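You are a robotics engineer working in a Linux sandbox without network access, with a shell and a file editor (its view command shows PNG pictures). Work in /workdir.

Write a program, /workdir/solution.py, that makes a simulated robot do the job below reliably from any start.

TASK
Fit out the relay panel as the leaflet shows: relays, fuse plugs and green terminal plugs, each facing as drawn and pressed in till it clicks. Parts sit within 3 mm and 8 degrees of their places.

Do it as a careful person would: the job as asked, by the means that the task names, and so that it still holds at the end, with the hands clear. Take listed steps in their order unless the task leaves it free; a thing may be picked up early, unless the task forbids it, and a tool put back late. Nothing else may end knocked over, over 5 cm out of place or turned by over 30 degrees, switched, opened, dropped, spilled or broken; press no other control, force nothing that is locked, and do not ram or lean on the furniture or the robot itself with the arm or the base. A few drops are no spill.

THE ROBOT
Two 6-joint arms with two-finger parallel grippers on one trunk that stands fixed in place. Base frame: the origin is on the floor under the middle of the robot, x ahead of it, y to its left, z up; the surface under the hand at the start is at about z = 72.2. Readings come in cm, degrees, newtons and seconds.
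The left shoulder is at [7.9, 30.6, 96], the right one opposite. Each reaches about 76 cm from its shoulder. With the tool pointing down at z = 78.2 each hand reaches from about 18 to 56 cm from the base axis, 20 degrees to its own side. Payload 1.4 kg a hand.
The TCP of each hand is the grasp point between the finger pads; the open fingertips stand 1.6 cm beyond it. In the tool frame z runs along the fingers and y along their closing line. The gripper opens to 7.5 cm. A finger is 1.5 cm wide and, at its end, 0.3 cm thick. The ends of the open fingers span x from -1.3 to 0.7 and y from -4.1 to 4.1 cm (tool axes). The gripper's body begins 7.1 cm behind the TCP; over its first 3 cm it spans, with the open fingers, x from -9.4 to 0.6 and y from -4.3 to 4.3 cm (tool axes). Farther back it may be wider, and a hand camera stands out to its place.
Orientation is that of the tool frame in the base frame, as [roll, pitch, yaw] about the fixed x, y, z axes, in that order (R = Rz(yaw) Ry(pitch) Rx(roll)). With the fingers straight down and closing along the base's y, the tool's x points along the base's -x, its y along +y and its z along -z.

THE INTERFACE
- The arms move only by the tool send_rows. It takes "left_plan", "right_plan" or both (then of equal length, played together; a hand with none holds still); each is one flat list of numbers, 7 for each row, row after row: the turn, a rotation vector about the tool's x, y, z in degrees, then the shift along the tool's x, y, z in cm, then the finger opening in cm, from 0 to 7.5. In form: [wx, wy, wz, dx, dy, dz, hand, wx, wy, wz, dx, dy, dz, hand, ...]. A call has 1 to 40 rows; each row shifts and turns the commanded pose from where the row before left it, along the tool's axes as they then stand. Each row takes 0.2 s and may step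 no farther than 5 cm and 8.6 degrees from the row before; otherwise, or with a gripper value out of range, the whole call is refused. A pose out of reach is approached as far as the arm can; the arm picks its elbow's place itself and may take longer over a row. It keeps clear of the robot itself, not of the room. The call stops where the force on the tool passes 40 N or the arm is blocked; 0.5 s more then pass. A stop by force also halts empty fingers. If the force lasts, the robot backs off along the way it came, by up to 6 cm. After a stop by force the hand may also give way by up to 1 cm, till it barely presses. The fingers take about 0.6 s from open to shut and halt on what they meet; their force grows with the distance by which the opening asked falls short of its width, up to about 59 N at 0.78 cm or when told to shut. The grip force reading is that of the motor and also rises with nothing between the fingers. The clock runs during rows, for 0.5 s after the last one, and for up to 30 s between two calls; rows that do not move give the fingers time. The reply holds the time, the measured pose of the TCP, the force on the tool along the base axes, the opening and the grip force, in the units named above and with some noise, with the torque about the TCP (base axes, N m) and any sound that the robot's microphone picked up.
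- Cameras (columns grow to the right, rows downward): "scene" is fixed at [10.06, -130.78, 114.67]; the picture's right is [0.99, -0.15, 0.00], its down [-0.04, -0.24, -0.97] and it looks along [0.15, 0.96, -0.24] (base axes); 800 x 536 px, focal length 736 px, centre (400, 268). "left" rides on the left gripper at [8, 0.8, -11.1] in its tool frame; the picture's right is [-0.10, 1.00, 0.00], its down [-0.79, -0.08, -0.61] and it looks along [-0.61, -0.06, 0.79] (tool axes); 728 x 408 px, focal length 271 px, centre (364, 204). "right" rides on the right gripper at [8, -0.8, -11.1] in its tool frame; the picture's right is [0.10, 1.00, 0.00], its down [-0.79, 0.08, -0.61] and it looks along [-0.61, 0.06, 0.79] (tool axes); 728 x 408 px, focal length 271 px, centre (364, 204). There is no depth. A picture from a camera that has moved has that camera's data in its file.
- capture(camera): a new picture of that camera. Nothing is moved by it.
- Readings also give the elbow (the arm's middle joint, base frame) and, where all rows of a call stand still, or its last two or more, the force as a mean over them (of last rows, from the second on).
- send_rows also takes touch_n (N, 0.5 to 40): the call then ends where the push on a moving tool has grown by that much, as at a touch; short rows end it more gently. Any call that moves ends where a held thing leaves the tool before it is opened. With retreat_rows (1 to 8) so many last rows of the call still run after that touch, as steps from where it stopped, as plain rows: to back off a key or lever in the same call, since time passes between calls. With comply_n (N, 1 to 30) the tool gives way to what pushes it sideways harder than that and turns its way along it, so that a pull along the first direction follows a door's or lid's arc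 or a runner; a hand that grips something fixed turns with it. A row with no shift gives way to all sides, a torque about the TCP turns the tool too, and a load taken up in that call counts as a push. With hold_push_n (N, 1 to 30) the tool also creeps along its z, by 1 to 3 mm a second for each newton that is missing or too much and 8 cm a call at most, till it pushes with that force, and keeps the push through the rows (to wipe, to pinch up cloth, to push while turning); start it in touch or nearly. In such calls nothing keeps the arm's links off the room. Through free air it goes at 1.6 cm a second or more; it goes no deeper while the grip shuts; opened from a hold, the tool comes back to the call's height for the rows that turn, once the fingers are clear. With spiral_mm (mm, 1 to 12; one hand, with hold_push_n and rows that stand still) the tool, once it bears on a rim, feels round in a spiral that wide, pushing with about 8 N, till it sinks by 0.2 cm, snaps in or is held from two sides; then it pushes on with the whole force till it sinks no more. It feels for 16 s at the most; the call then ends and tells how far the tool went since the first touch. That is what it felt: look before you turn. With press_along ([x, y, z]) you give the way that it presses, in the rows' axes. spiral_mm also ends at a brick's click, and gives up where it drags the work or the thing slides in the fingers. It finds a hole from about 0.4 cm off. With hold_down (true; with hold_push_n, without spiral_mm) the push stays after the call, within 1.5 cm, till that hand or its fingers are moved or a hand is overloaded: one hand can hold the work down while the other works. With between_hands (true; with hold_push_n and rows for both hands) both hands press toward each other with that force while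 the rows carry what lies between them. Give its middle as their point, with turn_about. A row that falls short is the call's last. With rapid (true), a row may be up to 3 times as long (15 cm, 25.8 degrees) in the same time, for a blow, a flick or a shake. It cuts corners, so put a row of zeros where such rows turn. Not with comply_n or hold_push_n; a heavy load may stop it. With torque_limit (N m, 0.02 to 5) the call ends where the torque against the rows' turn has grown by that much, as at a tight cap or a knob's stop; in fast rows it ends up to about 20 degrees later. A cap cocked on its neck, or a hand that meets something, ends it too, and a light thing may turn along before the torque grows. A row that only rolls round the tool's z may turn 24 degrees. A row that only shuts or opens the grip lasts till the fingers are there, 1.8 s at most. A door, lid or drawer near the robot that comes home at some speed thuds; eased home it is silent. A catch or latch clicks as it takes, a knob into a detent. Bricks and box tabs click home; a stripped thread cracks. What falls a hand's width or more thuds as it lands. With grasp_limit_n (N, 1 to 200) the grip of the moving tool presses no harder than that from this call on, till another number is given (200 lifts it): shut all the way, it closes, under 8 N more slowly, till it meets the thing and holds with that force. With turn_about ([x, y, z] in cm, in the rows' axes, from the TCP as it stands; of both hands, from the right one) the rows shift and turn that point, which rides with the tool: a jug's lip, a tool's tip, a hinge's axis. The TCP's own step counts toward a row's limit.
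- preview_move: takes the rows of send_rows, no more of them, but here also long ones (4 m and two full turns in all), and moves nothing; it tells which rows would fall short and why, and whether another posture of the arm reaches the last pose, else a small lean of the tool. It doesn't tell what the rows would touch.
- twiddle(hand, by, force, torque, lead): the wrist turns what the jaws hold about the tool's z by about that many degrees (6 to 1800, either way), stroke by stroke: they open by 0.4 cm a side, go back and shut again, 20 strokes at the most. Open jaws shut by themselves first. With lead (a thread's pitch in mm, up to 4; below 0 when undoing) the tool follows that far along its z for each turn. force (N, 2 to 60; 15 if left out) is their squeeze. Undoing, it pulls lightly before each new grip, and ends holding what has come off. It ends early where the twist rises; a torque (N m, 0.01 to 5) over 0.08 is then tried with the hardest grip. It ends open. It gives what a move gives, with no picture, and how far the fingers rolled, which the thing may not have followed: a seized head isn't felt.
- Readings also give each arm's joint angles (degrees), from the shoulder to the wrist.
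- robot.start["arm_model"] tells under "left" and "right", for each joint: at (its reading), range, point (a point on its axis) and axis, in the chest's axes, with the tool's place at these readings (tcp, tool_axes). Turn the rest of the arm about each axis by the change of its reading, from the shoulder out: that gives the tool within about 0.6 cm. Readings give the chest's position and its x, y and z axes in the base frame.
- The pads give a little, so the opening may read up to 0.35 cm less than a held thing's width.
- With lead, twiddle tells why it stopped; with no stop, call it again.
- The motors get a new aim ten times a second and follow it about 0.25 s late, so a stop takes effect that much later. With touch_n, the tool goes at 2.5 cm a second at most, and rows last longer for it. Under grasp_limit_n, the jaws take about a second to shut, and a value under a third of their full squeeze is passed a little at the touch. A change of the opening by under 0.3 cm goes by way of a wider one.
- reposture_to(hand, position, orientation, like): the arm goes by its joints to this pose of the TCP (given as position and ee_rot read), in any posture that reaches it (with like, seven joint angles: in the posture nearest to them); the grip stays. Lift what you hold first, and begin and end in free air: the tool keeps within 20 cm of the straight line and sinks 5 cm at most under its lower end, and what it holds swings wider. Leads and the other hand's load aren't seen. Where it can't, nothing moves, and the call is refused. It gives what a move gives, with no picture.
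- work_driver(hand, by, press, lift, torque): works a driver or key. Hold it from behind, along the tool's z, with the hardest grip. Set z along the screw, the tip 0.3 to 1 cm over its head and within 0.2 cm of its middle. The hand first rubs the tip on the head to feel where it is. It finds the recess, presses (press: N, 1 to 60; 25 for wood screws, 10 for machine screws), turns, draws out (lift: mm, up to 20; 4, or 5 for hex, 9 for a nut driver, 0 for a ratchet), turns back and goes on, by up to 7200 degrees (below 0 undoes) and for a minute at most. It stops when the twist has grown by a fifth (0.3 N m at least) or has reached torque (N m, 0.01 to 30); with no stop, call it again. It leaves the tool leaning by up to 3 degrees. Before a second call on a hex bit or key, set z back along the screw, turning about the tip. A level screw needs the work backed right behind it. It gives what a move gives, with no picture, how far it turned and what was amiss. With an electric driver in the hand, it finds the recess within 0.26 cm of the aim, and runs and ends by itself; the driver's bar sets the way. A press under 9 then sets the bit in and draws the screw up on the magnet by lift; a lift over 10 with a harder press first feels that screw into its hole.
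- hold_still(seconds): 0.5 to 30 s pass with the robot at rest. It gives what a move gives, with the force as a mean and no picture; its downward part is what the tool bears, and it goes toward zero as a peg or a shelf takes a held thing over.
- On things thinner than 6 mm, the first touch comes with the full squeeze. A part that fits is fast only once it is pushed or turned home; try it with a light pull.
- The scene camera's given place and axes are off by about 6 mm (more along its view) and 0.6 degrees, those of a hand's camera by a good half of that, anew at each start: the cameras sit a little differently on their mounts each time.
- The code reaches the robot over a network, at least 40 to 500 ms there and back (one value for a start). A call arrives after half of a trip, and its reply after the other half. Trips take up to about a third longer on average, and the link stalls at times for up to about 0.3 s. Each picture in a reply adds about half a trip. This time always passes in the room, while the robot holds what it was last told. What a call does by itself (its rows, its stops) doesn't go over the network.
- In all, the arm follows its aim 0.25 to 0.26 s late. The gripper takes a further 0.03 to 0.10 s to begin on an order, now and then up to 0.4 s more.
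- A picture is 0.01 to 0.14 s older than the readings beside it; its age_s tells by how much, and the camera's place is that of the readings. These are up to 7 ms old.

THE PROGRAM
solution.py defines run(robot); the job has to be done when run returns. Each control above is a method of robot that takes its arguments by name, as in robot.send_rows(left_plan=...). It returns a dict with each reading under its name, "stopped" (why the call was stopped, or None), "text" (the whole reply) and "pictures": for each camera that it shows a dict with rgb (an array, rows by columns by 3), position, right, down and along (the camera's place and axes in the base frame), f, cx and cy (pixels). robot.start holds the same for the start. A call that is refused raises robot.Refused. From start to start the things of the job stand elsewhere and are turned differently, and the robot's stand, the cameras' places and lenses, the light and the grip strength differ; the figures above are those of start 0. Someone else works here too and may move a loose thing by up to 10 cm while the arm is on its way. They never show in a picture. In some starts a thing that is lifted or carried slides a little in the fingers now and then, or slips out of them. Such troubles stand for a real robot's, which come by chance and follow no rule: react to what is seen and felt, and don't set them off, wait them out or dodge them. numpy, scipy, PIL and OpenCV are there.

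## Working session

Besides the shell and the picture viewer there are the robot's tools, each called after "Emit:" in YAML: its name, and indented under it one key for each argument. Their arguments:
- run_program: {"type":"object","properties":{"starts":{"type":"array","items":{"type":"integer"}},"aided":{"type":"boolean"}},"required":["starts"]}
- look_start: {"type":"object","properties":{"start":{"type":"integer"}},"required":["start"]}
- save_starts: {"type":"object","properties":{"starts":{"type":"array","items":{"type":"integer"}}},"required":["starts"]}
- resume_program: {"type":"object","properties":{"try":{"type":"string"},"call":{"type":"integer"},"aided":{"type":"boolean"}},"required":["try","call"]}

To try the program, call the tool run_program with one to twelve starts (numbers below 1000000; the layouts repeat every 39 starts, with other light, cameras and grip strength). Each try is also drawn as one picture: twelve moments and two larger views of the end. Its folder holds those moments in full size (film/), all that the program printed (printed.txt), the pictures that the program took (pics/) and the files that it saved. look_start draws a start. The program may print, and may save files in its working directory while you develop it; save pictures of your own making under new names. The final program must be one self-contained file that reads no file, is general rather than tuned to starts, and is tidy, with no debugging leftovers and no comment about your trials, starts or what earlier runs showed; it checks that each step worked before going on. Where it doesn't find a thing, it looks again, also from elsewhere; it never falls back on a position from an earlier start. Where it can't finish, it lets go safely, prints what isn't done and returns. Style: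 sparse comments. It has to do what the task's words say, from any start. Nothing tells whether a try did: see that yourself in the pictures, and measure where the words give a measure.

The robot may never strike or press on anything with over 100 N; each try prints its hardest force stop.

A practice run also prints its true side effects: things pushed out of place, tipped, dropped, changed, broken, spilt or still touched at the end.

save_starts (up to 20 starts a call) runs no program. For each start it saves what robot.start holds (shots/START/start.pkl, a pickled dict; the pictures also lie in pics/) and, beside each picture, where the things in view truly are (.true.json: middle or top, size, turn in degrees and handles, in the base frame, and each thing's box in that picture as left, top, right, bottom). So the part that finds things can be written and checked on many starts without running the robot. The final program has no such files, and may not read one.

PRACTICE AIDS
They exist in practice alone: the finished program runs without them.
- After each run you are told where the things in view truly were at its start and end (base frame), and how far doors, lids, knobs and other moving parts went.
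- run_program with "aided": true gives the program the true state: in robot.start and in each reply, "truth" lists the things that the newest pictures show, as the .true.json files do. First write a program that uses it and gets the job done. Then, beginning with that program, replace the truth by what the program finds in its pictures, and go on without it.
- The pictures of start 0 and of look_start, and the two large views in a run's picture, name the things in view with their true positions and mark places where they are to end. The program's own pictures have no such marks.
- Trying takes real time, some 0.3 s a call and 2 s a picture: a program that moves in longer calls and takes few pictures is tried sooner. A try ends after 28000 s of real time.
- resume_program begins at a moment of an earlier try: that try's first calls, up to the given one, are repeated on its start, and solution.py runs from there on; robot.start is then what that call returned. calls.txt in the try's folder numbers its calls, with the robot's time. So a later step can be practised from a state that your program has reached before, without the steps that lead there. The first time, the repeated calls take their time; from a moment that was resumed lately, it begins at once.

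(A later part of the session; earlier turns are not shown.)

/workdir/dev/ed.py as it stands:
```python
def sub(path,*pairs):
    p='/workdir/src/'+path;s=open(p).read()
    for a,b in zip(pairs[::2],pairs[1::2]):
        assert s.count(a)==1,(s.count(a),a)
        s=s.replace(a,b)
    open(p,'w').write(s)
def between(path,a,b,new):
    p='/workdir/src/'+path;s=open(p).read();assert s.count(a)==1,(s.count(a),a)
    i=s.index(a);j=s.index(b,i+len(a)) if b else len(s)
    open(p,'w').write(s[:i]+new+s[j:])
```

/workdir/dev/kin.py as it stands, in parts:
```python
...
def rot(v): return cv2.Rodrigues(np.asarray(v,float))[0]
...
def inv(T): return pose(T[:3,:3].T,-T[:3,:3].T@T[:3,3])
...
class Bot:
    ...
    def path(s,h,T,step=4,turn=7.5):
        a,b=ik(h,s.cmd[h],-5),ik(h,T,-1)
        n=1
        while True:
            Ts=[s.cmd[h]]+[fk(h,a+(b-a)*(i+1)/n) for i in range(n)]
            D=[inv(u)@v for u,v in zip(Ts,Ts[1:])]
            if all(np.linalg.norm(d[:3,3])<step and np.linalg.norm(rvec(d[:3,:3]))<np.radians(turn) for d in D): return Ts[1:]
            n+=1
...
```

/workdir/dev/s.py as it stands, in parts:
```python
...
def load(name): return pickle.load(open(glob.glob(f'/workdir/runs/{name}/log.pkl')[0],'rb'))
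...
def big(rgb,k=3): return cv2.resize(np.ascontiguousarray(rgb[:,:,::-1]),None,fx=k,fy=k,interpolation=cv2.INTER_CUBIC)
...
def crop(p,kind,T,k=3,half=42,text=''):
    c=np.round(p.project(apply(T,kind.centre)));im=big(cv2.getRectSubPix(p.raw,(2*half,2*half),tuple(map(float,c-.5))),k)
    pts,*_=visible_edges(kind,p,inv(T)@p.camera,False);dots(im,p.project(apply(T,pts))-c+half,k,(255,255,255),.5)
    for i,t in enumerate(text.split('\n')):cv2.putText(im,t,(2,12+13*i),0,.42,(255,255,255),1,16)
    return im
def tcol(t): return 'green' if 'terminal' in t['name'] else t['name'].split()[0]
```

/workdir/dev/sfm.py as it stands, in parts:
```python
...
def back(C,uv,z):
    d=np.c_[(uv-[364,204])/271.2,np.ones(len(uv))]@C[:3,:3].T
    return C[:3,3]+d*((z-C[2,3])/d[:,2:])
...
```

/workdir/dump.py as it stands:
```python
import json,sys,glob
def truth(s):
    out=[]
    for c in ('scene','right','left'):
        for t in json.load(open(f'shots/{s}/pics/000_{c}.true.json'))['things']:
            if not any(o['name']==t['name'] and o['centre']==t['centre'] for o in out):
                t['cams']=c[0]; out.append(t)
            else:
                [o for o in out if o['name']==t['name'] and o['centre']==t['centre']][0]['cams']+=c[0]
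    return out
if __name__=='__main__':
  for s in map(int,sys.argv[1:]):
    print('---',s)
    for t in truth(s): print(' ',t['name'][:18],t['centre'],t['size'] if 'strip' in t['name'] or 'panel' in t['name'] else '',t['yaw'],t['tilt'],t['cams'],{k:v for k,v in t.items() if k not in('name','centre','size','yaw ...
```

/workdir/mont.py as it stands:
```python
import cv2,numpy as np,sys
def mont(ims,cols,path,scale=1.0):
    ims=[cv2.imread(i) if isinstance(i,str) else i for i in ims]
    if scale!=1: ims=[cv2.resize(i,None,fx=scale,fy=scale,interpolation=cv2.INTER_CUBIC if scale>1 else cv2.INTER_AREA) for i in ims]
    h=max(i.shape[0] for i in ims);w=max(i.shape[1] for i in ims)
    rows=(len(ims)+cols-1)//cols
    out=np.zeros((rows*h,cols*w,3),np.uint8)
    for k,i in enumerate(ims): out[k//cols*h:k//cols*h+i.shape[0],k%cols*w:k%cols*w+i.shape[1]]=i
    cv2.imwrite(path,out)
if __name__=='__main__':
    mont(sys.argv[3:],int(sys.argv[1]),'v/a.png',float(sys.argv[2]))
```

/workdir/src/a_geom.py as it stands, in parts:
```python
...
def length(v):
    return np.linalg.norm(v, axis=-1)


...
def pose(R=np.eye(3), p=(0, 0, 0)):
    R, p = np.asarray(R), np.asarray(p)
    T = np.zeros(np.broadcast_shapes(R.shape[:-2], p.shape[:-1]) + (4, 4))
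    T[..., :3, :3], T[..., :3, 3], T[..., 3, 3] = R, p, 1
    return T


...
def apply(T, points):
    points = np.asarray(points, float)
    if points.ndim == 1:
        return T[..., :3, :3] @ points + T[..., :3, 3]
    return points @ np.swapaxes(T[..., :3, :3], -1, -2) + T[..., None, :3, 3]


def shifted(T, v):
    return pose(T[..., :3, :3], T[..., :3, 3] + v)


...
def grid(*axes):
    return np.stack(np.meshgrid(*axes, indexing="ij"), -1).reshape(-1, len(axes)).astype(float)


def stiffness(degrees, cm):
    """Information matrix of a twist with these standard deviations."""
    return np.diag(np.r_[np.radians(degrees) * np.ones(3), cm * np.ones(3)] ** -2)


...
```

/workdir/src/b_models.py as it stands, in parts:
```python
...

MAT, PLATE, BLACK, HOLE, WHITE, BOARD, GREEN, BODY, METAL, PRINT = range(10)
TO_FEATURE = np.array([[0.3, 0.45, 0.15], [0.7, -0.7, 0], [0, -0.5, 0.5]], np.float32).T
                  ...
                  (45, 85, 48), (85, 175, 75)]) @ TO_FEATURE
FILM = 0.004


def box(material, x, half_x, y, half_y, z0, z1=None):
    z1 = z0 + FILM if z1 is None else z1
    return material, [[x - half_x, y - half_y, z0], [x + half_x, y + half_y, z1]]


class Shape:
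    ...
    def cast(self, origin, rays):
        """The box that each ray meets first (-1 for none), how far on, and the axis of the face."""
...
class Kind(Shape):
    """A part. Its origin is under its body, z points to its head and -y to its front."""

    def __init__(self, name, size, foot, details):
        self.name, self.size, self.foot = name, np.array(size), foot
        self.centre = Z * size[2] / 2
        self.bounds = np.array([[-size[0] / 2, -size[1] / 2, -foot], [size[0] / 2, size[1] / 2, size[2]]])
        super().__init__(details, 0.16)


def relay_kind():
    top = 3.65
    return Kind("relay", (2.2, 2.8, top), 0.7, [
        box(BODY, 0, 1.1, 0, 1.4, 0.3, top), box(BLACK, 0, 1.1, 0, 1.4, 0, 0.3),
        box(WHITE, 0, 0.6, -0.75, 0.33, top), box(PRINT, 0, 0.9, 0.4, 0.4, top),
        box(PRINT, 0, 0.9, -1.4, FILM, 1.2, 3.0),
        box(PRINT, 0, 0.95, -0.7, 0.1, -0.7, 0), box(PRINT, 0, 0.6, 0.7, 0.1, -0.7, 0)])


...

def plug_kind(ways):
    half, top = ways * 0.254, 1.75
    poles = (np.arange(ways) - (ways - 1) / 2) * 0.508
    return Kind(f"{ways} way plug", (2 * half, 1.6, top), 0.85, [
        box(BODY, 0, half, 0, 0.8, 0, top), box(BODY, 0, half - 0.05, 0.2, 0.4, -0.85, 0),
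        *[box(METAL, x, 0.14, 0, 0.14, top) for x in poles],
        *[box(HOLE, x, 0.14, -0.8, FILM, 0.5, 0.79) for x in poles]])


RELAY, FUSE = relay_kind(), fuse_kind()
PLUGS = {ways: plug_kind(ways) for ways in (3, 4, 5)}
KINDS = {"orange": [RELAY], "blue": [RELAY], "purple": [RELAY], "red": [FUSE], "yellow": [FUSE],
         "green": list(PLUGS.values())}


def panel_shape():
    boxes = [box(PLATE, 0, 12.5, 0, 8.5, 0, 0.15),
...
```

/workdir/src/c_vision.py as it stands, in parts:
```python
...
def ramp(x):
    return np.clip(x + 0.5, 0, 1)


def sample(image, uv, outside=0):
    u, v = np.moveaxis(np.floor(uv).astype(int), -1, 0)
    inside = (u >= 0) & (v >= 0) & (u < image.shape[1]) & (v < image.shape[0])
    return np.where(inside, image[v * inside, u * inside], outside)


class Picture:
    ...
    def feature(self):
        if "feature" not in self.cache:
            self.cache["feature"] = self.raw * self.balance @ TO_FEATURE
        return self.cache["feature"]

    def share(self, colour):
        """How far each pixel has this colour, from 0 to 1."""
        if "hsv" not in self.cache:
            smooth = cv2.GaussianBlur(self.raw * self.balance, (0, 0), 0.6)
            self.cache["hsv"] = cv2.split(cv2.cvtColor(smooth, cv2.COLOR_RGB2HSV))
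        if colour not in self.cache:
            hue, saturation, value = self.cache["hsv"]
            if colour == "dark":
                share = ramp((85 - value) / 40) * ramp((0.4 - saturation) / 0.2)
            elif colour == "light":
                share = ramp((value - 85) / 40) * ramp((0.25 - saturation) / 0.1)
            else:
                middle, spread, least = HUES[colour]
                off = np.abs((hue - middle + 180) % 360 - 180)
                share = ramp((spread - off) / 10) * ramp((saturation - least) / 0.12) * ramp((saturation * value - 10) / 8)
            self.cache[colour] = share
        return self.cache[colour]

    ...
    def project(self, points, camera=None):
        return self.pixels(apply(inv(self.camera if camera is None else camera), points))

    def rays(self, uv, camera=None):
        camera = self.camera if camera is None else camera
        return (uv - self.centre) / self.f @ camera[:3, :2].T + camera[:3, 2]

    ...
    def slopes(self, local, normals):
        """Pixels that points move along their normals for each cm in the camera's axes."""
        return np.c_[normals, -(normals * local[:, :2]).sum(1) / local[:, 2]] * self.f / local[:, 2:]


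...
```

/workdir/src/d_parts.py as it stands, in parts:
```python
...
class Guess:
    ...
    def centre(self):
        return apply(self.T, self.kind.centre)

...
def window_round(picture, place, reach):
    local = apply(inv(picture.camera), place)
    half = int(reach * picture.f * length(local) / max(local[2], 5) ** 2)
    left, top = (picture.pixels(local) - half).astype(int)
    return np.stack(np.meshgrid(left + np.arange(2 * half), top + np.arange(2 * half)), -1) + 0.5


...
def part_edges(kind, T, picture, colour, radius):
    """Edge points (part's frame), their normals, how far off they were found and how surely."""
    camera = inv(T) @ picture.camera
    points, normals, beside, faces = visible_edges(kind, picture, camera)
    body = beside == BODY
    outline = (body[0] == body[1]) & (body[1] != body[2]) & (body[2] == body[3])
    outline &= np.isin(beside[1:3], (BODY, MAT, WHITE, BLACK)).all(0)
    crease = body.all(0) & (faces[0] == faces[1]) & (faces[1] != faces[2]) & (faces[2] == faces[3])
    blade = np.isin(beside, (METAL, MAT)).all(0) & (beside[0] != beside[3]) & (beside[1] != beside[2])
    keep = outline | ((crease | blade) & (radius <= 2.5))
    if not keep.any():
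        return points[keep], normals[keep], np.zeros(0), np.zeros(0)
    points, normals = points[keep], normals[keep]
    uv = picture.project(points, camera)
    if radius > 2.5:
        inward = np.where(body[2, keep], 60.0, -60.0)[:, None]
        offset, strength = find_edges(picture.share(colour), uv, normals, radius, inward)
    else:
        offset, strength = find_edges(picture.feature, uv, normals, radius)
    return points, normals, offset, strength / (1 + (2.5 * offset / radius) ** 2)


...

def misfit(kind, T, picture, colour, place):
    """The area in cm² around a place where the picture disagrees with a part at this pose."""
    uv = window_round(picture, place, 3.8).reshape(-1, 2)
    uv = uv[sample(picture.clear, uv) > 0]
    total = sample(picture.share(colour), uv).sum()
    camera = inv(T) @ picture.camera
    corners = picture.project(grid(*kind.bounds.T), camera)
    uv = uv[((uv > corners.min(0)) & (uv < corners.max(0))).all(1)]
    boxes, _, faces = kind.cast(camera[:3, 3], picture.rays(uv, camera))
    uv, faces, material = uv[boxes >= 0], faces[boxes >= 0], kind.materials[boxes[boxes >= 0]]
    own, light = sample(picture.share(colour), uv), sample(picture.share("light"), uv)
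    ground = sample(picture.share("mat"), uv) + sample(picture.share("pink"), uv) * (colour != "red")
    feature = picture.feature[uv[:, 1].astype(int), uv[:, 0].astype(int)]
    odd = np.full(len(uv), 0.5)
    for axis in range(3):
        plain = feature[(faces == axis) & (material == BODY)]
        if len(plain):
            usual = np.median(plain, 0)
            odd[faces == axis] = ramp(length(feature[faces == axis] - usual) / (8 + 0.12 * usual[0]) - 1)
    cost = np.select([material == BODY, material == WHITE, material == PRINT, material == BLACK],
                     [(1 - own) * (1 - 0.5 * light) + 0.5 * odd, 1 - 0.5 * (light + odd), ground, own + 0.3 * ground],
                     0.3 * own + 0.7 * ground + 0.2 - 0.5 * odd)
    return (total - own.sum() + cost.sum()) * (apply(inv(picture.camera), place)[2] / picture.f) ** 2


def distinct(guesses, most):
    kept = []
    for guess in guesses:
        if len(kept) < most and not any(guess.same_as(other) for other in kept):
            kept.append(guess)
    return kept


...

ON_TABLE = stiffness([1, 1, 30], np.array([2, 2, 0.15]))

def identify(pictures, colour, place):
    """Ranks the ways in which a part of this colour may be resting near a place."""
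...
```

View /workdir/v/a.png

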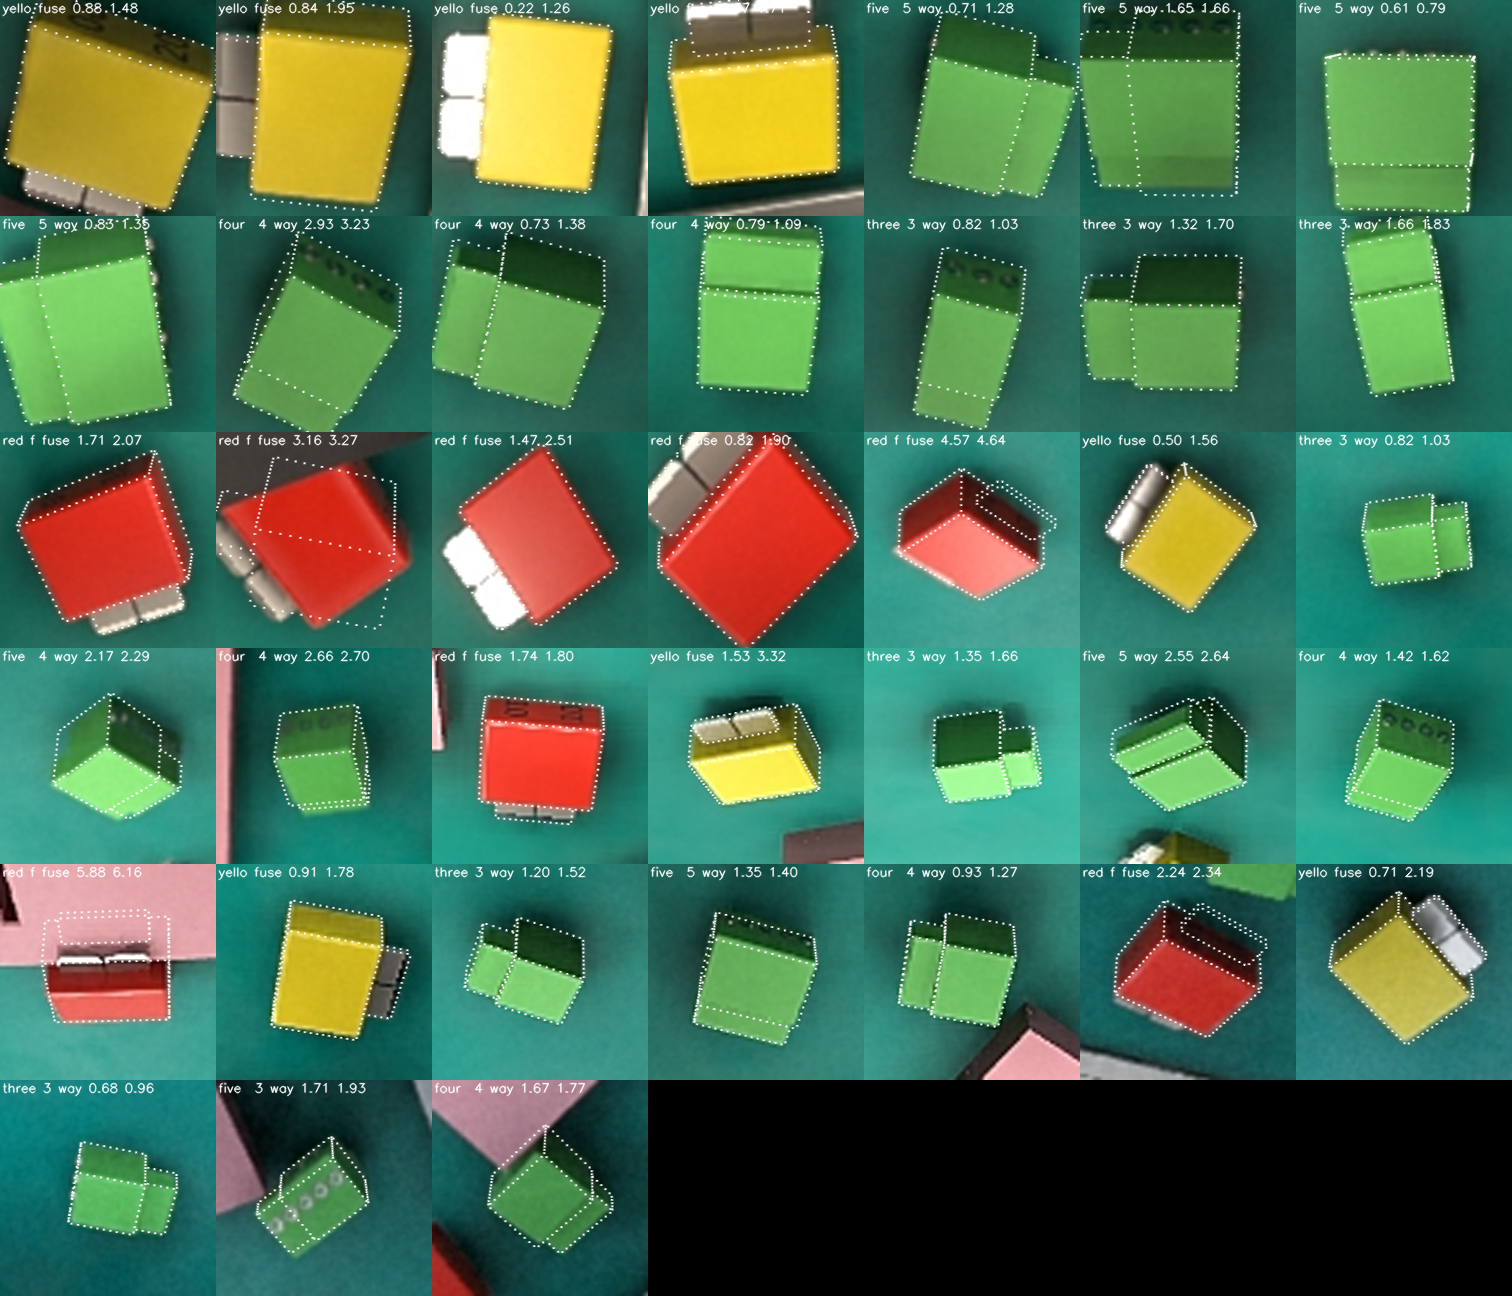

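```bash
cd /workdir && cat > /tmp/a.py <<'E'
import sys;sys.path[:0]=['/workdir/dev']
from s import *
V=[v for v in pickle.load(open('dev/views.pkl','rb')) if v['t'] and 'plug' in v['tag']];ims=[]
for i in (5,8,21,22,26,27,37,18,33,28,0):
    v=V[i];p=Picture(v['pic'],v['camera'],v['mount'],7.5);t=v['t'];c=tuple(map(float,np.round(p.project(np.array(t['centre'])))-.5))
    rgb=cv2.GaussianBlur(p.raw*p.balance,(0,0),.7);R,G,B=cv2.split(rgb)
    f=((G-B)/(G+10)*2+.1) if tcol(t)=='green' else (R-B)/(R+10)
    col=[cv2.getRectSubPix(x.clip(0,255).astype(np.uint8),(72,72),c) for x in (rgb,np.dstack([p.share(tcol(t))*255]*3),np.dstack([p.share('mat')*255]*3),np.dstack([f*255]*3))]
    ims.append(big(np.vstack(col),2))
mont(ims,11,'v/a.png')
E
time python3 /tmp/a.py
```

```text
real	0m0.585s
user	0m0.667s
sys	0m0.117s
```

View /workdir/v/a.png

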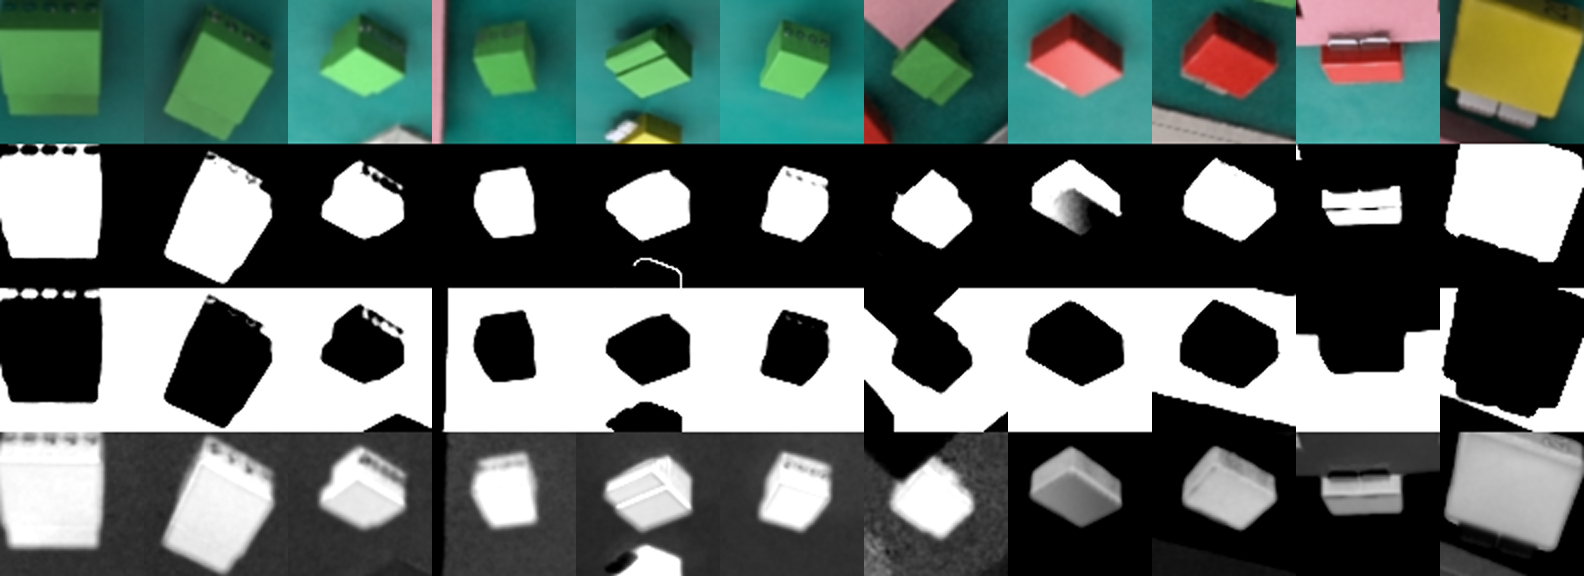

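```bash
cd /workdir && cat > dev/dims.py <<'E'
import sys;sys.path[:0]=['/workdir/dev']
from s import *
V=[v for v in pickle.load(open('dev/views.pkl','rb')) if v['t']]
p0=dict(rx=1.1,ry=1.4,rb=.3,rt=3.65,wx=.6,wy=-.75,wh=.33,fx=.65,fy=1.5,ft=2.3,ff=.85,fb=1.05,fbx=.08,px=0,py=.8,pt=1.75,pf=.85,nx=.05,ny=.2,nh=.4,dz=-.4);keys=list(p0);x=np.array(list(p0.values()));x0=x.copy()
def mk(name,x):
    class p:pass
    for k,v in zip(keys,x):setattr(p,k,v)
    if name=='relay': return Kind(name,(2.2,2.8,3.65),.7,[box(BODY,0,p.rx,0,p.ry,p.rb,p.rt),box(BLACK,0,p.rx,0,p.ry,0,p.rb),box(WHITE,0,p.wx,p.wy,p.wh,p.rt)])
    if name=='fuse': return Kind(name,(1.3,3,2.3),.85,[box(BODY,0,p.fx,0,p.fy,0,p.ft),box(METAL,0,p.fbx,0,p.fb,-p.ff,0)])
    h=int(name[0])*.254;return Kind(name,(2*h,1.6,1.75),.85,[box(BODY,0,h+p.px,0,p.py,0,p.pt),box(BODY,0,h-p.nx,p.ny,p.nh,-p.pf,0)])
O={}
for v in V:
    p=Picture(v['pic'],shifted(v['camera'],Z*.4),v['mount'],7.5);t=v['t'];g=identify([p],tcol(t),np.array(t['centre']))[0];e=apply(g.T,g.kind.bounds.mean(0))-t['centre']
    yaw=(np.degrees(np.arctan2(g.T[1,0],g.T[0,0]))-t['yaw']+180)%360-180
    ok=length(e)<1 and (g.kind is FUSE and g.cost<2 or g.kind is RELAY and abs(yaw)<8 and t['centre'][2]<75 or g.kind.name[0]==dict(thr='3',fou='4',fiv='5').get(t['name'][:3]) and g.T[2,1]>.9 and abs(yaw)<8)
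    if g.kind is RELAY:print(v['run'],t['name'][:6],e,round(yaw,1),round(g.cost,2),t['size'])
    if ok:O.setdefault((v['run'],t['name'],t['centre'][0]),dict(name=g.kind.name,T=g.T,col=tcol(t),v=[],z=g.centre[2]))['v'].append([p,None,g])
for o in O.values():
    for v in o['v']:v[1]=v[2].T[:3,3]-o['T'][:3,3]
m=len(x)
for it in range(8):
    H=np.eye(m)/.3**2;g=H@(x0-x);back=[];rs=[]
    for o in O.values():
        k=mk(o['name'],x);dB=np.array([(mk(o['name'],x+d*1e-4).boxes-k.boxes)/1e-4 for d in np.eye(m)]);n=m+6+3*len(o['v']);A=np.zeros((n,n));b=np.zeros(n);T=o['T'];c=apply(T,k.centre)
        def pri(J,r,s):
            global A,b
            j=np.zeros(n)
            for i,vv in J:j[i]=vv
            A+=np.outer(j,j)/s**2;b+=j*r/s**2
        up=T[:3,abs(T[2,:3]).argmax()];up=up*np.sign(up[2]);w=np.cross(up,Z);pri([(m,1)],w[0],.005);pri([(m+1,1)],w[1],.005);pri([(m+5,1),(m-1,-1)],o['z']+.4+x[-1]-c[2],.1)
        for i,(p,d,_) in enumerate(o['v']):
            S=shifted(T,d);pts,nn,off,w=part_edges(k,S,p,o['col'],2.5 if it<3 else 1.5);sl=p.slopes(apply(inv(p.camera)@S,pts),nn)@p.camera[:3,:3].T;rs+=list(off[w>.1])
            on=np.abs(pts[:,None,None]-k.boxes)<.003;inside=((pts[:,None]>k.boxes[:,0]-.003)&(pts[:,None]<k.boxes[:,1]+.003)).all(-1);bi=(on.any(2).sum(-1)*inside).argmax(1);sel=on[np.arange(len(pts)),bi];sel=sel/np.maximum(sel.sum(1,keepdims=True),1)
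            dP=np.einsum('nsk,mnsk->nmk',sel,dB[:,bi]);J=np.zeros((len(pts),n));J[:,:m]=np.einsum('nmk,nk->nm',dP,sl@T[:3,:3]);J[:,m:m+3]=np.cross(apply(T,pts)-c,sl);J[:,m+3:m+6]=sl;J[:,m+6+3*i:m+9+3*i]=sl
            A+=4*J.T@(J*w[:,None]);b+=4*J.T@(w*off)
            for a in range(3):pri([(m+6+3*i+a,1)],-d[a],.1)
        Ai=np.linalg.inv(A[m:,m:]);H+=A[:m,:m]-A[:m,m:]@Ai@A[m:,:m];g+=b[:m]-A[:m,m:]@Ai@b[m:];back.append((Ai,A[m:,:m],b[m:],k))
    d=np.linalg.solve(H,g);x+=d
    for o,(Ai,B,b,k) in zip(O.values(),back):
        s=Ai@(b-B@d);R=rot(s[:3])@o['T'][:3,:3];o['T']=pose(R,apply(o['T'],k.centre)+s[3:6]-R@k.centre)
        for i,v in enumerate(o['v']):v[1]=v[1]+s[6+3*i:9+3*i]
print(np.median(np.abs(rs)),len(O));print({k:(round(float(v),3),round(float(s),3)) for k,v,s in zip(keys,x,np.sqrt(np.diag(np.linalg.inv(H))))})
E
time python3 dev/dims.py; grep -h -o '"foot_top_z": [^]]*]' shots/0/pics/000_scene.true.json | head -20; python3 -c "
from dump import *
for t in truth(0): print(t['name'],t['size'],t['foot_top_z'])"
```

```text
004* purple [-0.106  0.124 -0.481] 1.9 3.93 [2.2, 2.8, 4.4]
004* purple [-0.125  0.351 -0.479] -1.2 3.5 [2.2, 2.8, 4.4]
004* purple [-0.283  0.188 -0.162] 1.1 2.49 [2.2, 2.8, 4.4]
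004* purple [-0.301  0.205 -0.264] -5.7 4.04 [2.2, 2.8, 4.4]
"foot_top_z": [72.2, 76.2]
"foot_top_z": [72.2, 76.5]
"foot_top_z": [72.9, 77.2]
"foot_top_z": [72.2, 76.5]
"foot_top_z": [72.2, 76.5]
"foot_top_z": [72.2, 76.5]
"foot_top_z": [72.2, 73.5]
"foot_top_z": [72.2, 73.5]
"foot_top_z": [72.2, 73.8]
"foot_top_z": [72.2, 73.8]
"foot_top_z": [72.2, 73.8]
"foot_top_z": [72.2, 73.6]
"foot_top_z": [72.2, 73.6]
"foot_top_z": [72.2, 73.6]
"foot_top_z": [72.2, 98.7]
relay panel [25.0, 17.0, 4.0] [72.2, 76.2]
orange relay [2.2, 2.8, 4.4] [72.2, 76.5]
blue relay [2.2, 2.8, 4.4] [72.9, 77.2]
blue relay [2.2, 2.8, 4.4] [72.2, 76.5]
orange relay [2.2, 2.8, 4.4] [72.2, 76.5]
purple relay [2.2, 2.8, 4.4] [72.2, 76.5]
red fuse plug [1.3, 3.0, 3.2] [72.2, 73.5]
yellow fuse plug [1.3, 3.0, 3.2] [72.2, 73.5]
three way terminal plug [1.5, 1.6, 2.6] [72.2, 73.8]
five way terminal plug [2.5, 1.6, 2.6] [72.2, 73.8]
four way terminal plug [2.0, 1.6, 2.6] [72.2, 73.8]
fuse strip [10.0, 5.2, 1.4] [72.2, 73.6]
plug strip [17.4, 5.2, 1.4] [72.2, 73.6]
relay strip [26.0, 5.2, 1.4] [72.2, 73.6]
leaflet [42.0, 19.3, 26.5] [72.2, 98.7]Traceback (most recent call last):
  File "/workdir/dev/dims.py", line 13, in <module>
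    p=Picture(v['pic'],shifted(v['camera'],Z*.4),v['mount'],7.5);t=v['t'];g=identify([p],tcol(t),np.array(t['centre']))[0];e=apply(g.T,g.kind.bounds.mean(0))-t['centre']
                                                                            ~~~~~~~~^^^^^^^^^^^^^^^^^^^^^^^^^^^^^^^^^^^
  File "/workdir/src/d_parts.py", line 181, in identify
    for kind in KINDS[colour]:
                ~~~~~^^^^^^^^
KeyError: 'leaflet'

real	0m6.336s
user	0m6.323s
sys	0m0.212s
```

```bash
cd /workdir && sed -i "s/if v\['t'\]\]/if v['t'] and v['tag']!='leaflet']/" dev/dims.py && time python3 dev/dims.py
```

```text
004* purple [-0.106  0.124 -0.481] 1.9 3.93 [2.2, 2.8, 4.4]
004* purple [-0.125  0.351 -0.479] -1.2 3.5 [2.2, 2.8, 4.4]
004* purple [-0.283  0.188 -0.162] 1.1 2.49 [2.2, 2.8, 4.4]
004* purple [-0.301  0.205 -0.264] -5.7 4.04 [2.2, 2.8, 4.4]
006_start1 orange [-0.037 -0.102 -0.213] -1.4 2.36 [2.2, 2.8, 4.4]
006_start1 blue r [ 1.136  0.698 -0.704] -172.0 2.54 [2.2, 2.8, 4.4]
006_start1 blue r [ 0.512  0.488 -0.817] -0.0 1.81 [2.2, 2.8, 4.4]
006_start1 orange [-0.012  0.102 -0.416] -1.4 6.19 [2.2, 2.8, 4.4]
006_start1 purple [ 0.003 -0.465  0.042] -165.9 5.28 [2.2, 2.8, 4.4]
006_start7 blue r [ 1.952 -0.268 -0.767] 177.6 3.84 [2.2, 2.8, 4.4]
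006_start7 blue r [-0.094  0.056 -0.386] -3.2 2.13 [2.2, 2.8, 4.4]
006_start7 purple [ 0.167  1.247 -0.033] -1.9 4.78 [2.2, 2.8, 4.4]
006_start13 blue r [-0.117 -0.419 -0.966] -6.0 3.24 [2.2, 2.8, 4.4]
006_start13 orange [ 0.16  -0.116 -0.341] -0.3 2.75 [2.2, 2.8, 4.4]
006_start13 purple [ 0.857 -0.364  0.064] -0.1 3.36 [2.2, 2.8, 4.4]
006_start13 blue r [-0.185  0.171 -0.392] 0.0 1.54 [2.2, 2.8, 4.4]
006_start33 orange [0.352 0.811 0.469] -1.0 2.15 [2.2, 2.8, 4.4]
006_start33 blue r [ 1.176  0.63  -0.552] -2.7 2.48 [2.2, 2.8, 4.4]
006_start33 blue r [1.053 1.683 0.415] 0.9 2.19 [2.2, 2.8, 4.4]
006_start33 orange [2.352 1.002 0.262] 171.8 2.51 [2.2, 2.8, 4.4]
006_start33 purple [2.842 1.43  0.29 ] 177.3 3.07 [2.2, 2.8, 4.4]
0.1692175418138504 26
{'rx': (1.055, 0.004), 'ry': (1.382, 0.005), 'rb': (0.006, 0.013), 'rt': (3.159, 0.017), 'wx': (0.617, 0.007), 'wy': (-0.862, 0.005), 'wh': (0.312, 0.004), 'fx': (0.577, 0.005), 'fy': (1.472, 0.006), 'ft': (2.334, 0.01), 'ff': (0.813, 0.007), 'fb': (1.109, 0.006), 'fbx': (0.028, 0.012), 'px': (-0.022, 0.004), 'py': (0.779, 0.005), 'pt': (1.746, 0.008), 'pf': (0.8, 0.007), 'nx': (0.057, 0.004), 'ny': (0.286, 0.008), 'nh': (0.307, 0.006), 'dz': (-0.179, 0.059)}
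real	0m17.901s
user	0m17.565s
sys	0m0.489s
```

```bash
cd /workdir && cat > /tmp/e.py <<'E'
import sys;sys.path[:0]=['/workdir/dev']
from ed import *
sub('b_models.py','BODY, METAL, PRINT = range(10)','BODY, METAL, SCREW, PRINT = range(11)',
'def __init__(self, name, size, foot, details):\n        self.name, self.size, self.foot = name, np.array(size), foot','def __init__(self, name, size, details):\n        self.name, self.size = name, np.array(size)','-foot]','-FOOT]','FILM = 0.004','FILM = 0.004\nFOOT = 0.8')
between('b_models.py','def relay_kind','PLUGS = ','''def plug_kind(ways):
    half = ways * 0.254
    poles = (np.arange(ways) - (ways - 1) / 2) * 0.508
    return Kind(f"{ways} way plug", (2 * half, 1.6, 1.8), [
        box(BODY, 0, half - 0.022, 0, 0.78, 0.025, 1.775), box(BODY, 0, half - 0.057, 0.29, 0.31, -0.78, 0.025),
        *[box(SCREW, x, 0.17, 0, 0.17, 1.775) for x in poles],
        *[box(HOLE, x, 0.14, -0.78, FILM, 0.5, 0.79) for x in poles]])


RELAY = Kind("relay", (2.2, 2.8, 3.5), [
    box(BODY, 0, 1.06, 0, 1.37, 0.33, 3.48), box(BLACK, 0, 1.08, 0, 1.38, 0.04, 0.33),
    box(WHITE, 0, 0.61, -0.86, 0.31, 3.52), box(PRINT, 0, 0.92, 0.5, 0.4, 3.48), box(PRINT, 0, 0.9, -1.37, FILM, 1.1, 2.9),
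    box(METAL, 0, 0.7, -0.7, 0.02, -FOOT, 0.04), box(METAL, 0, 0.5, 0.7, 0.02, -FOOT, 0.04)])
FUSE = Kind("fuse plug", (1.3, 3.0, 2.4), [
    box(BODY, 0, 0.59, 0, 1.47, 0.03, 2.37), box(METAL, 0, 0.02, 0, 1.11, -FOOT, 0.03)])
''')
between('d_parts.py','def misfit','def distinct','''def misfit(kind, T, picture, colour, place):
    """The area in cm² around a place where the picture disagrees with a part at this pose."""
    uv = window_round(picture, place, 3.8)
    clear = sample(picture.clear, uv) > 0
    own, light, ground = [sample(picture.share(name), uv) for name in (colour, "light", "mat")]
    if colour == "red":
        light = np.maximum(light, sample(picture.share("pink"), uv))
    elif colour != "purple":
        ground = ground + sample(picture.share("pink"), uv)
    camera = inv(T) @ picture.camera
    corners = picture.project(grid(*kind.bounds.T), camera)
    near = ((uv > corners.min(0)) & (uv < corners.max(0))).all(-1)
    material, face = np.zeros((2,) + near.shape, np.uint8)
    boxes, _, face[near] = kind.cast(camera[:3, 3], picture.rays(uv[near], camera))
    material[near] = kind.materials[boxes]
    plain = cv2.morphologyEx(material * (face + 16), cv2.MORPH_GRADIENT, np.ones((5, 5))) == 0
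    busy = sample(picture.share("busy"), uv)
    costs = {MAT: own, BODY: (1 - own) * (1 - 0.7 * light) + busy * plain, WHITE: 2 * own + ground - light,
             PRINT: ground + 0.3 - 0.6 * busy, BLACK: 0.7 * own + 0.3 * ground, METAL: 1.2 * (own + ground) - 0.4,
             SCREW: 0.9 - 1.4 * busy, HOLE: 0.9 - 1.4 * busy}
    cost = np.select([material == m for m in costs], list(costs.values()))
    return cost[clear].sum() * (apply(inv(picture.camera), place)[2] / picture.f) ** 2


''')
sub('c_vision.py','''            else:
                middle, spread''','''            elif colour == "busy":
                light = cv2.GaussianBlur(self.feature[..., 0], (0, 0), 0.7)
                share = ramp(cv2.morphologyEx(light, cv2.MORPH_GRADIENT, np.ones((3, 3))) / (4 + 0.04 * light) - 1.2)
            else:
                middle, spread''')
sub('d_parts.py','ON_TABLE = stiffness([1, 1, 30], np.array([2, 2, 0.15]))','ON_TABLE = stiffness([0.5, 0.5, 30], np.array([2, 2, 0.12]))','keep = outline | ((crease | blade)','keep = outline | ((crease | (blade & (kind is FUSE)))')
E
python3 /tmp/e.py; cat > dev/tid.py <<'E'
import sys;sys.path[:0]=['/workdir/dev']
from s import *
V=[v for v in pickle.load(open('dev/views.pkl','rb')) if v['t'] and v['tag']!='leaflet'];ims=[]
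for v in V:
    p=Picture(v['pic'],shifted(v['camera'],Z*.15),v['mount'],7.5);t=v['t'];t0=time.time();G=identify([p],tcol(t),np.array(t['centre']));g=G[0]
    yaw=(np.degrees(np.arctan2(g.T[1,0],g.T[0,0]))-t['yaw']+180)%360-180;e=apply(g.T,g.kind.bounds.mean(0))-t['centre']
    print(t['name'][:10],g.kind.name[:5],g.T[2,:3].round(1),e.round(2),round(yaw),f'{g.cost:.2f} {G[1].cost:.2f}')
    if g.kind is RELAY or G[1].cost-g.cost<.2 or length(e)>.8:ims.append(crop(p,g.kind,g.T,half=38,text=f"{t['name'][:5]} {g.kind.name[:5]} {g.cost:.2f} {G[1].cost:.2f}"))
mont(ims,7,'v/a.png')
E
python3 dev/tid.py
```

```text
yellow fus fuse  [-1.  0.  0.] [-0.09 -0.03 -0.16] 8 0.85 2.56
yellow fus fuse  [-1. -0. -0.] [-0.22 -0.17 -0.19] -112 0.43 2.01
yellow fus fuse  [-1. -0. -0.] [-0.05 -0.11 -0.09] -176 -0.09 1.89
yellow fus fuse  [-1. -0.  0.] [-0.07 -0.15 -0.17] -27 0.24 1.51
five way t 5 way [ 0.  1. -0.] [-0.21 -0.4   0.06] 0 0.51 1.16
five way t 5 way [-0. -0. -1.] [-0.48 -0.35  0.37] 180 0.84 1.03
five way t 5 way [-0.  1.  0.] [ 1.89 -1.62  0.45] 0 0.99 1.11
five way t 5 way [ 0.  1. -0.] [-0.23 -0.37 -0.05] 0 0.43 0.91
four way t 4 way [-0.  1.  0.] [ 0.09 -0.38 -0.22] 0 2.28 2.66
four way t 4 way [ 0.  1. -0.] [-0.11 -0.34 -0.18] 0 0.49 1.25
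four way t 4 way [0. 1. 0.] [ 0.03 -0.38 -0.15] -1 0.35 1.25
three way  3 way [0. 1. 0.] [-0.17 -0.36 -0.1 ] 0 0.43 0.57
three way  3 way [0. 1. 0.] [-0.3  -0.33 -0.11] 0 1.05 1.39
three way  3 way [-0.  1.  0.] [-0.15 -0.39 -0.09] 0 1.13 1.82
red fuse p fuse  [-1. -0. -0.] [-0.33 -0.39  0.  ] -176 0.41 1.82
red fuse p fuse  [-1.  0. -0.] [-0.43 -0.19 -0.06] 77 1.85 2.62
red fuse p fuse  [-1.  0. -0.] [-0.27 -0.39  0.18] 142 -0.02 2.07
red fuse p fuse  [-1. -0. -0.] [-0.21 -0.29 -0.06] -174 -0.36 1.66
purple rel relay [-0. -0.  1.] [-0.23  0.13 -0.31] 2 1.10 2.59
purple rel relay [-0. -0.  1.] [-0.25  0.13 -0.41] -1 0.92 3.27
purple rel relay [-0. -0.  1.] [-0.27  0.18 -0.19] 3 0.02 2.22
purple rel relay [-0. -1.  0.] [ 0.23  0.18 -0.7 ] -180 2.53 3.95
orange rel relay [-0. -0.  1.] [-0.16 -0.16 -0.25] -1 0.03 2.75
blue relay relay [-0. -0.  1.] [ 0.18  0.18 -0.78] 0 0.94 1.51
blue relay relay [-0.  0.  1.] [-0.13  0.29 -0.46] 1 -0.14 2.28
orange rel relay [-0. -0.  1.] [-0.31  0.   -0.41] -1 4.40 6.89
purple rel relay [-0. -1. -0.] [-0.26 -0.88 -0.84] -177 3.23 4.06
red fuse p fuse  [-1. -0. -0.] [-0.32 -0.33 -0.16] -137 1.77 2.15
yellow fus fuse  [-1.  0. -0.] [-0.19  0.15 -0.1 ] 94 -0.19 1.09
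three way  3 way [ 0.  1. -0.] [-0.04 -0.15 -0.01] 0 0.60 0.74
five way t 5 way [-0.  1.  0.] [-0.35 -0.12 -0.18] 0 1.64 1.81
four way t 4 way [0. 1. 0.] [-0.06 -0.38 -0.1 ] -1 1.51 2.00
blue relay relay [ 0. -0. -1.] [ 1.28 -0.19 -0.43] -179 0.96 1.28
blue relay relay [0. 0. 1.] [-0.26  0.02 -0.28] -1 0.03 3.78
purple rel relay [ 0. -0. -1.] [ 0.41  0.75 -0.06] -176 3.64 3.69
red fuse p fuse  [-1.  0. -0.] [-0.01 -0.13 -0.1 ] 160 0.89 1.85
yellow fus fuse  [-1.  0.  0.] [-0.09 -0.22 -0.25] 54 0.86 2.63
three way  3 way [-0.  1.  0.] [-0.51  0.09 -0.11] 1 0.68 1.05
five way t 5 way [ 0.  1. -0.] [-0.37 -0.3  -0.2 ] 0 1.29 1.49
four way t 4 way [-0.  1.  0.] [-0.04 -0.2  -0.15] 0 0.61 1.12
blue relay relay [-0. -0.  1.] [-0.06 -0.17 -0.94] -4 1.03 2.99
orange rel relay [0. 0. 1.] [-0.03 -0.05 -0.28] -1 0.59 3.17
purple rel relay [ 0. -1.  0.] [-0.24  0.29 -0.74] 179 2.79 3.13
blue relay relay [-0. -0.  1.] [-0.23  0.03 -0.3 ] 0 -0.56 3.36
red fuse p fuse  [-1.  0.  0.] [ 0.36 -0.2  -0.52] -130 2.88 2.96
yellow fus fuse  [-1.  0. -0.] [-0.14  0.03 -0.06] 92 0.41 1.70
three way  3 way [0. 1. 0.] [-0.68 -0.16 -0.15] 0 0.52 0.81
five way t 5 way [-0.  1.  0.] [-0.38  0.15 -0.19] 0 0.61 0.71
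four way t 4 way [0. 1. 0.] [-0.34  0.13 -0.08] 0 0.49 1.22
orange rel relay [ 0. -0.  1.] [0.22 0.68 0.49] -2 -0.12 2.52
blue relay relay [0. 0. 1.] [ 1.26  0.61 -0.72] -4 0.60 1.99
blue relay relay [-0. -0.  1.] [0.7  1.43 0.49] 1 0.42 3.39
orange rel relay [-0. -0.  1.] [0.88 0.79 0.35] -2 0.96 2.35
purple rel relay [-0. -0. -1.] [3.33 1.14 0.01] 160 0.70 2.17
red fuse p fuse  [-1.  0. -0.] [-0.22 -0.08 -0.11] 156 1.01 1.58
yellow fus fuse  [-1. -0. -0.] [-0.54 -0.02 -0.11] -99 -0.28 1.44
three way  3 way [ 0.  1. -0.] [0.11 0.56 0.07] 1 0.66 0.70
five way t 5 way [0. 0. 1.] [-0.43 -0.01 -0.04] 0 0.93 1.12
four way t 4 way [-0. -1. -0.] [ 0.05  0.03 -0.03] 174 0.99 1.04
```

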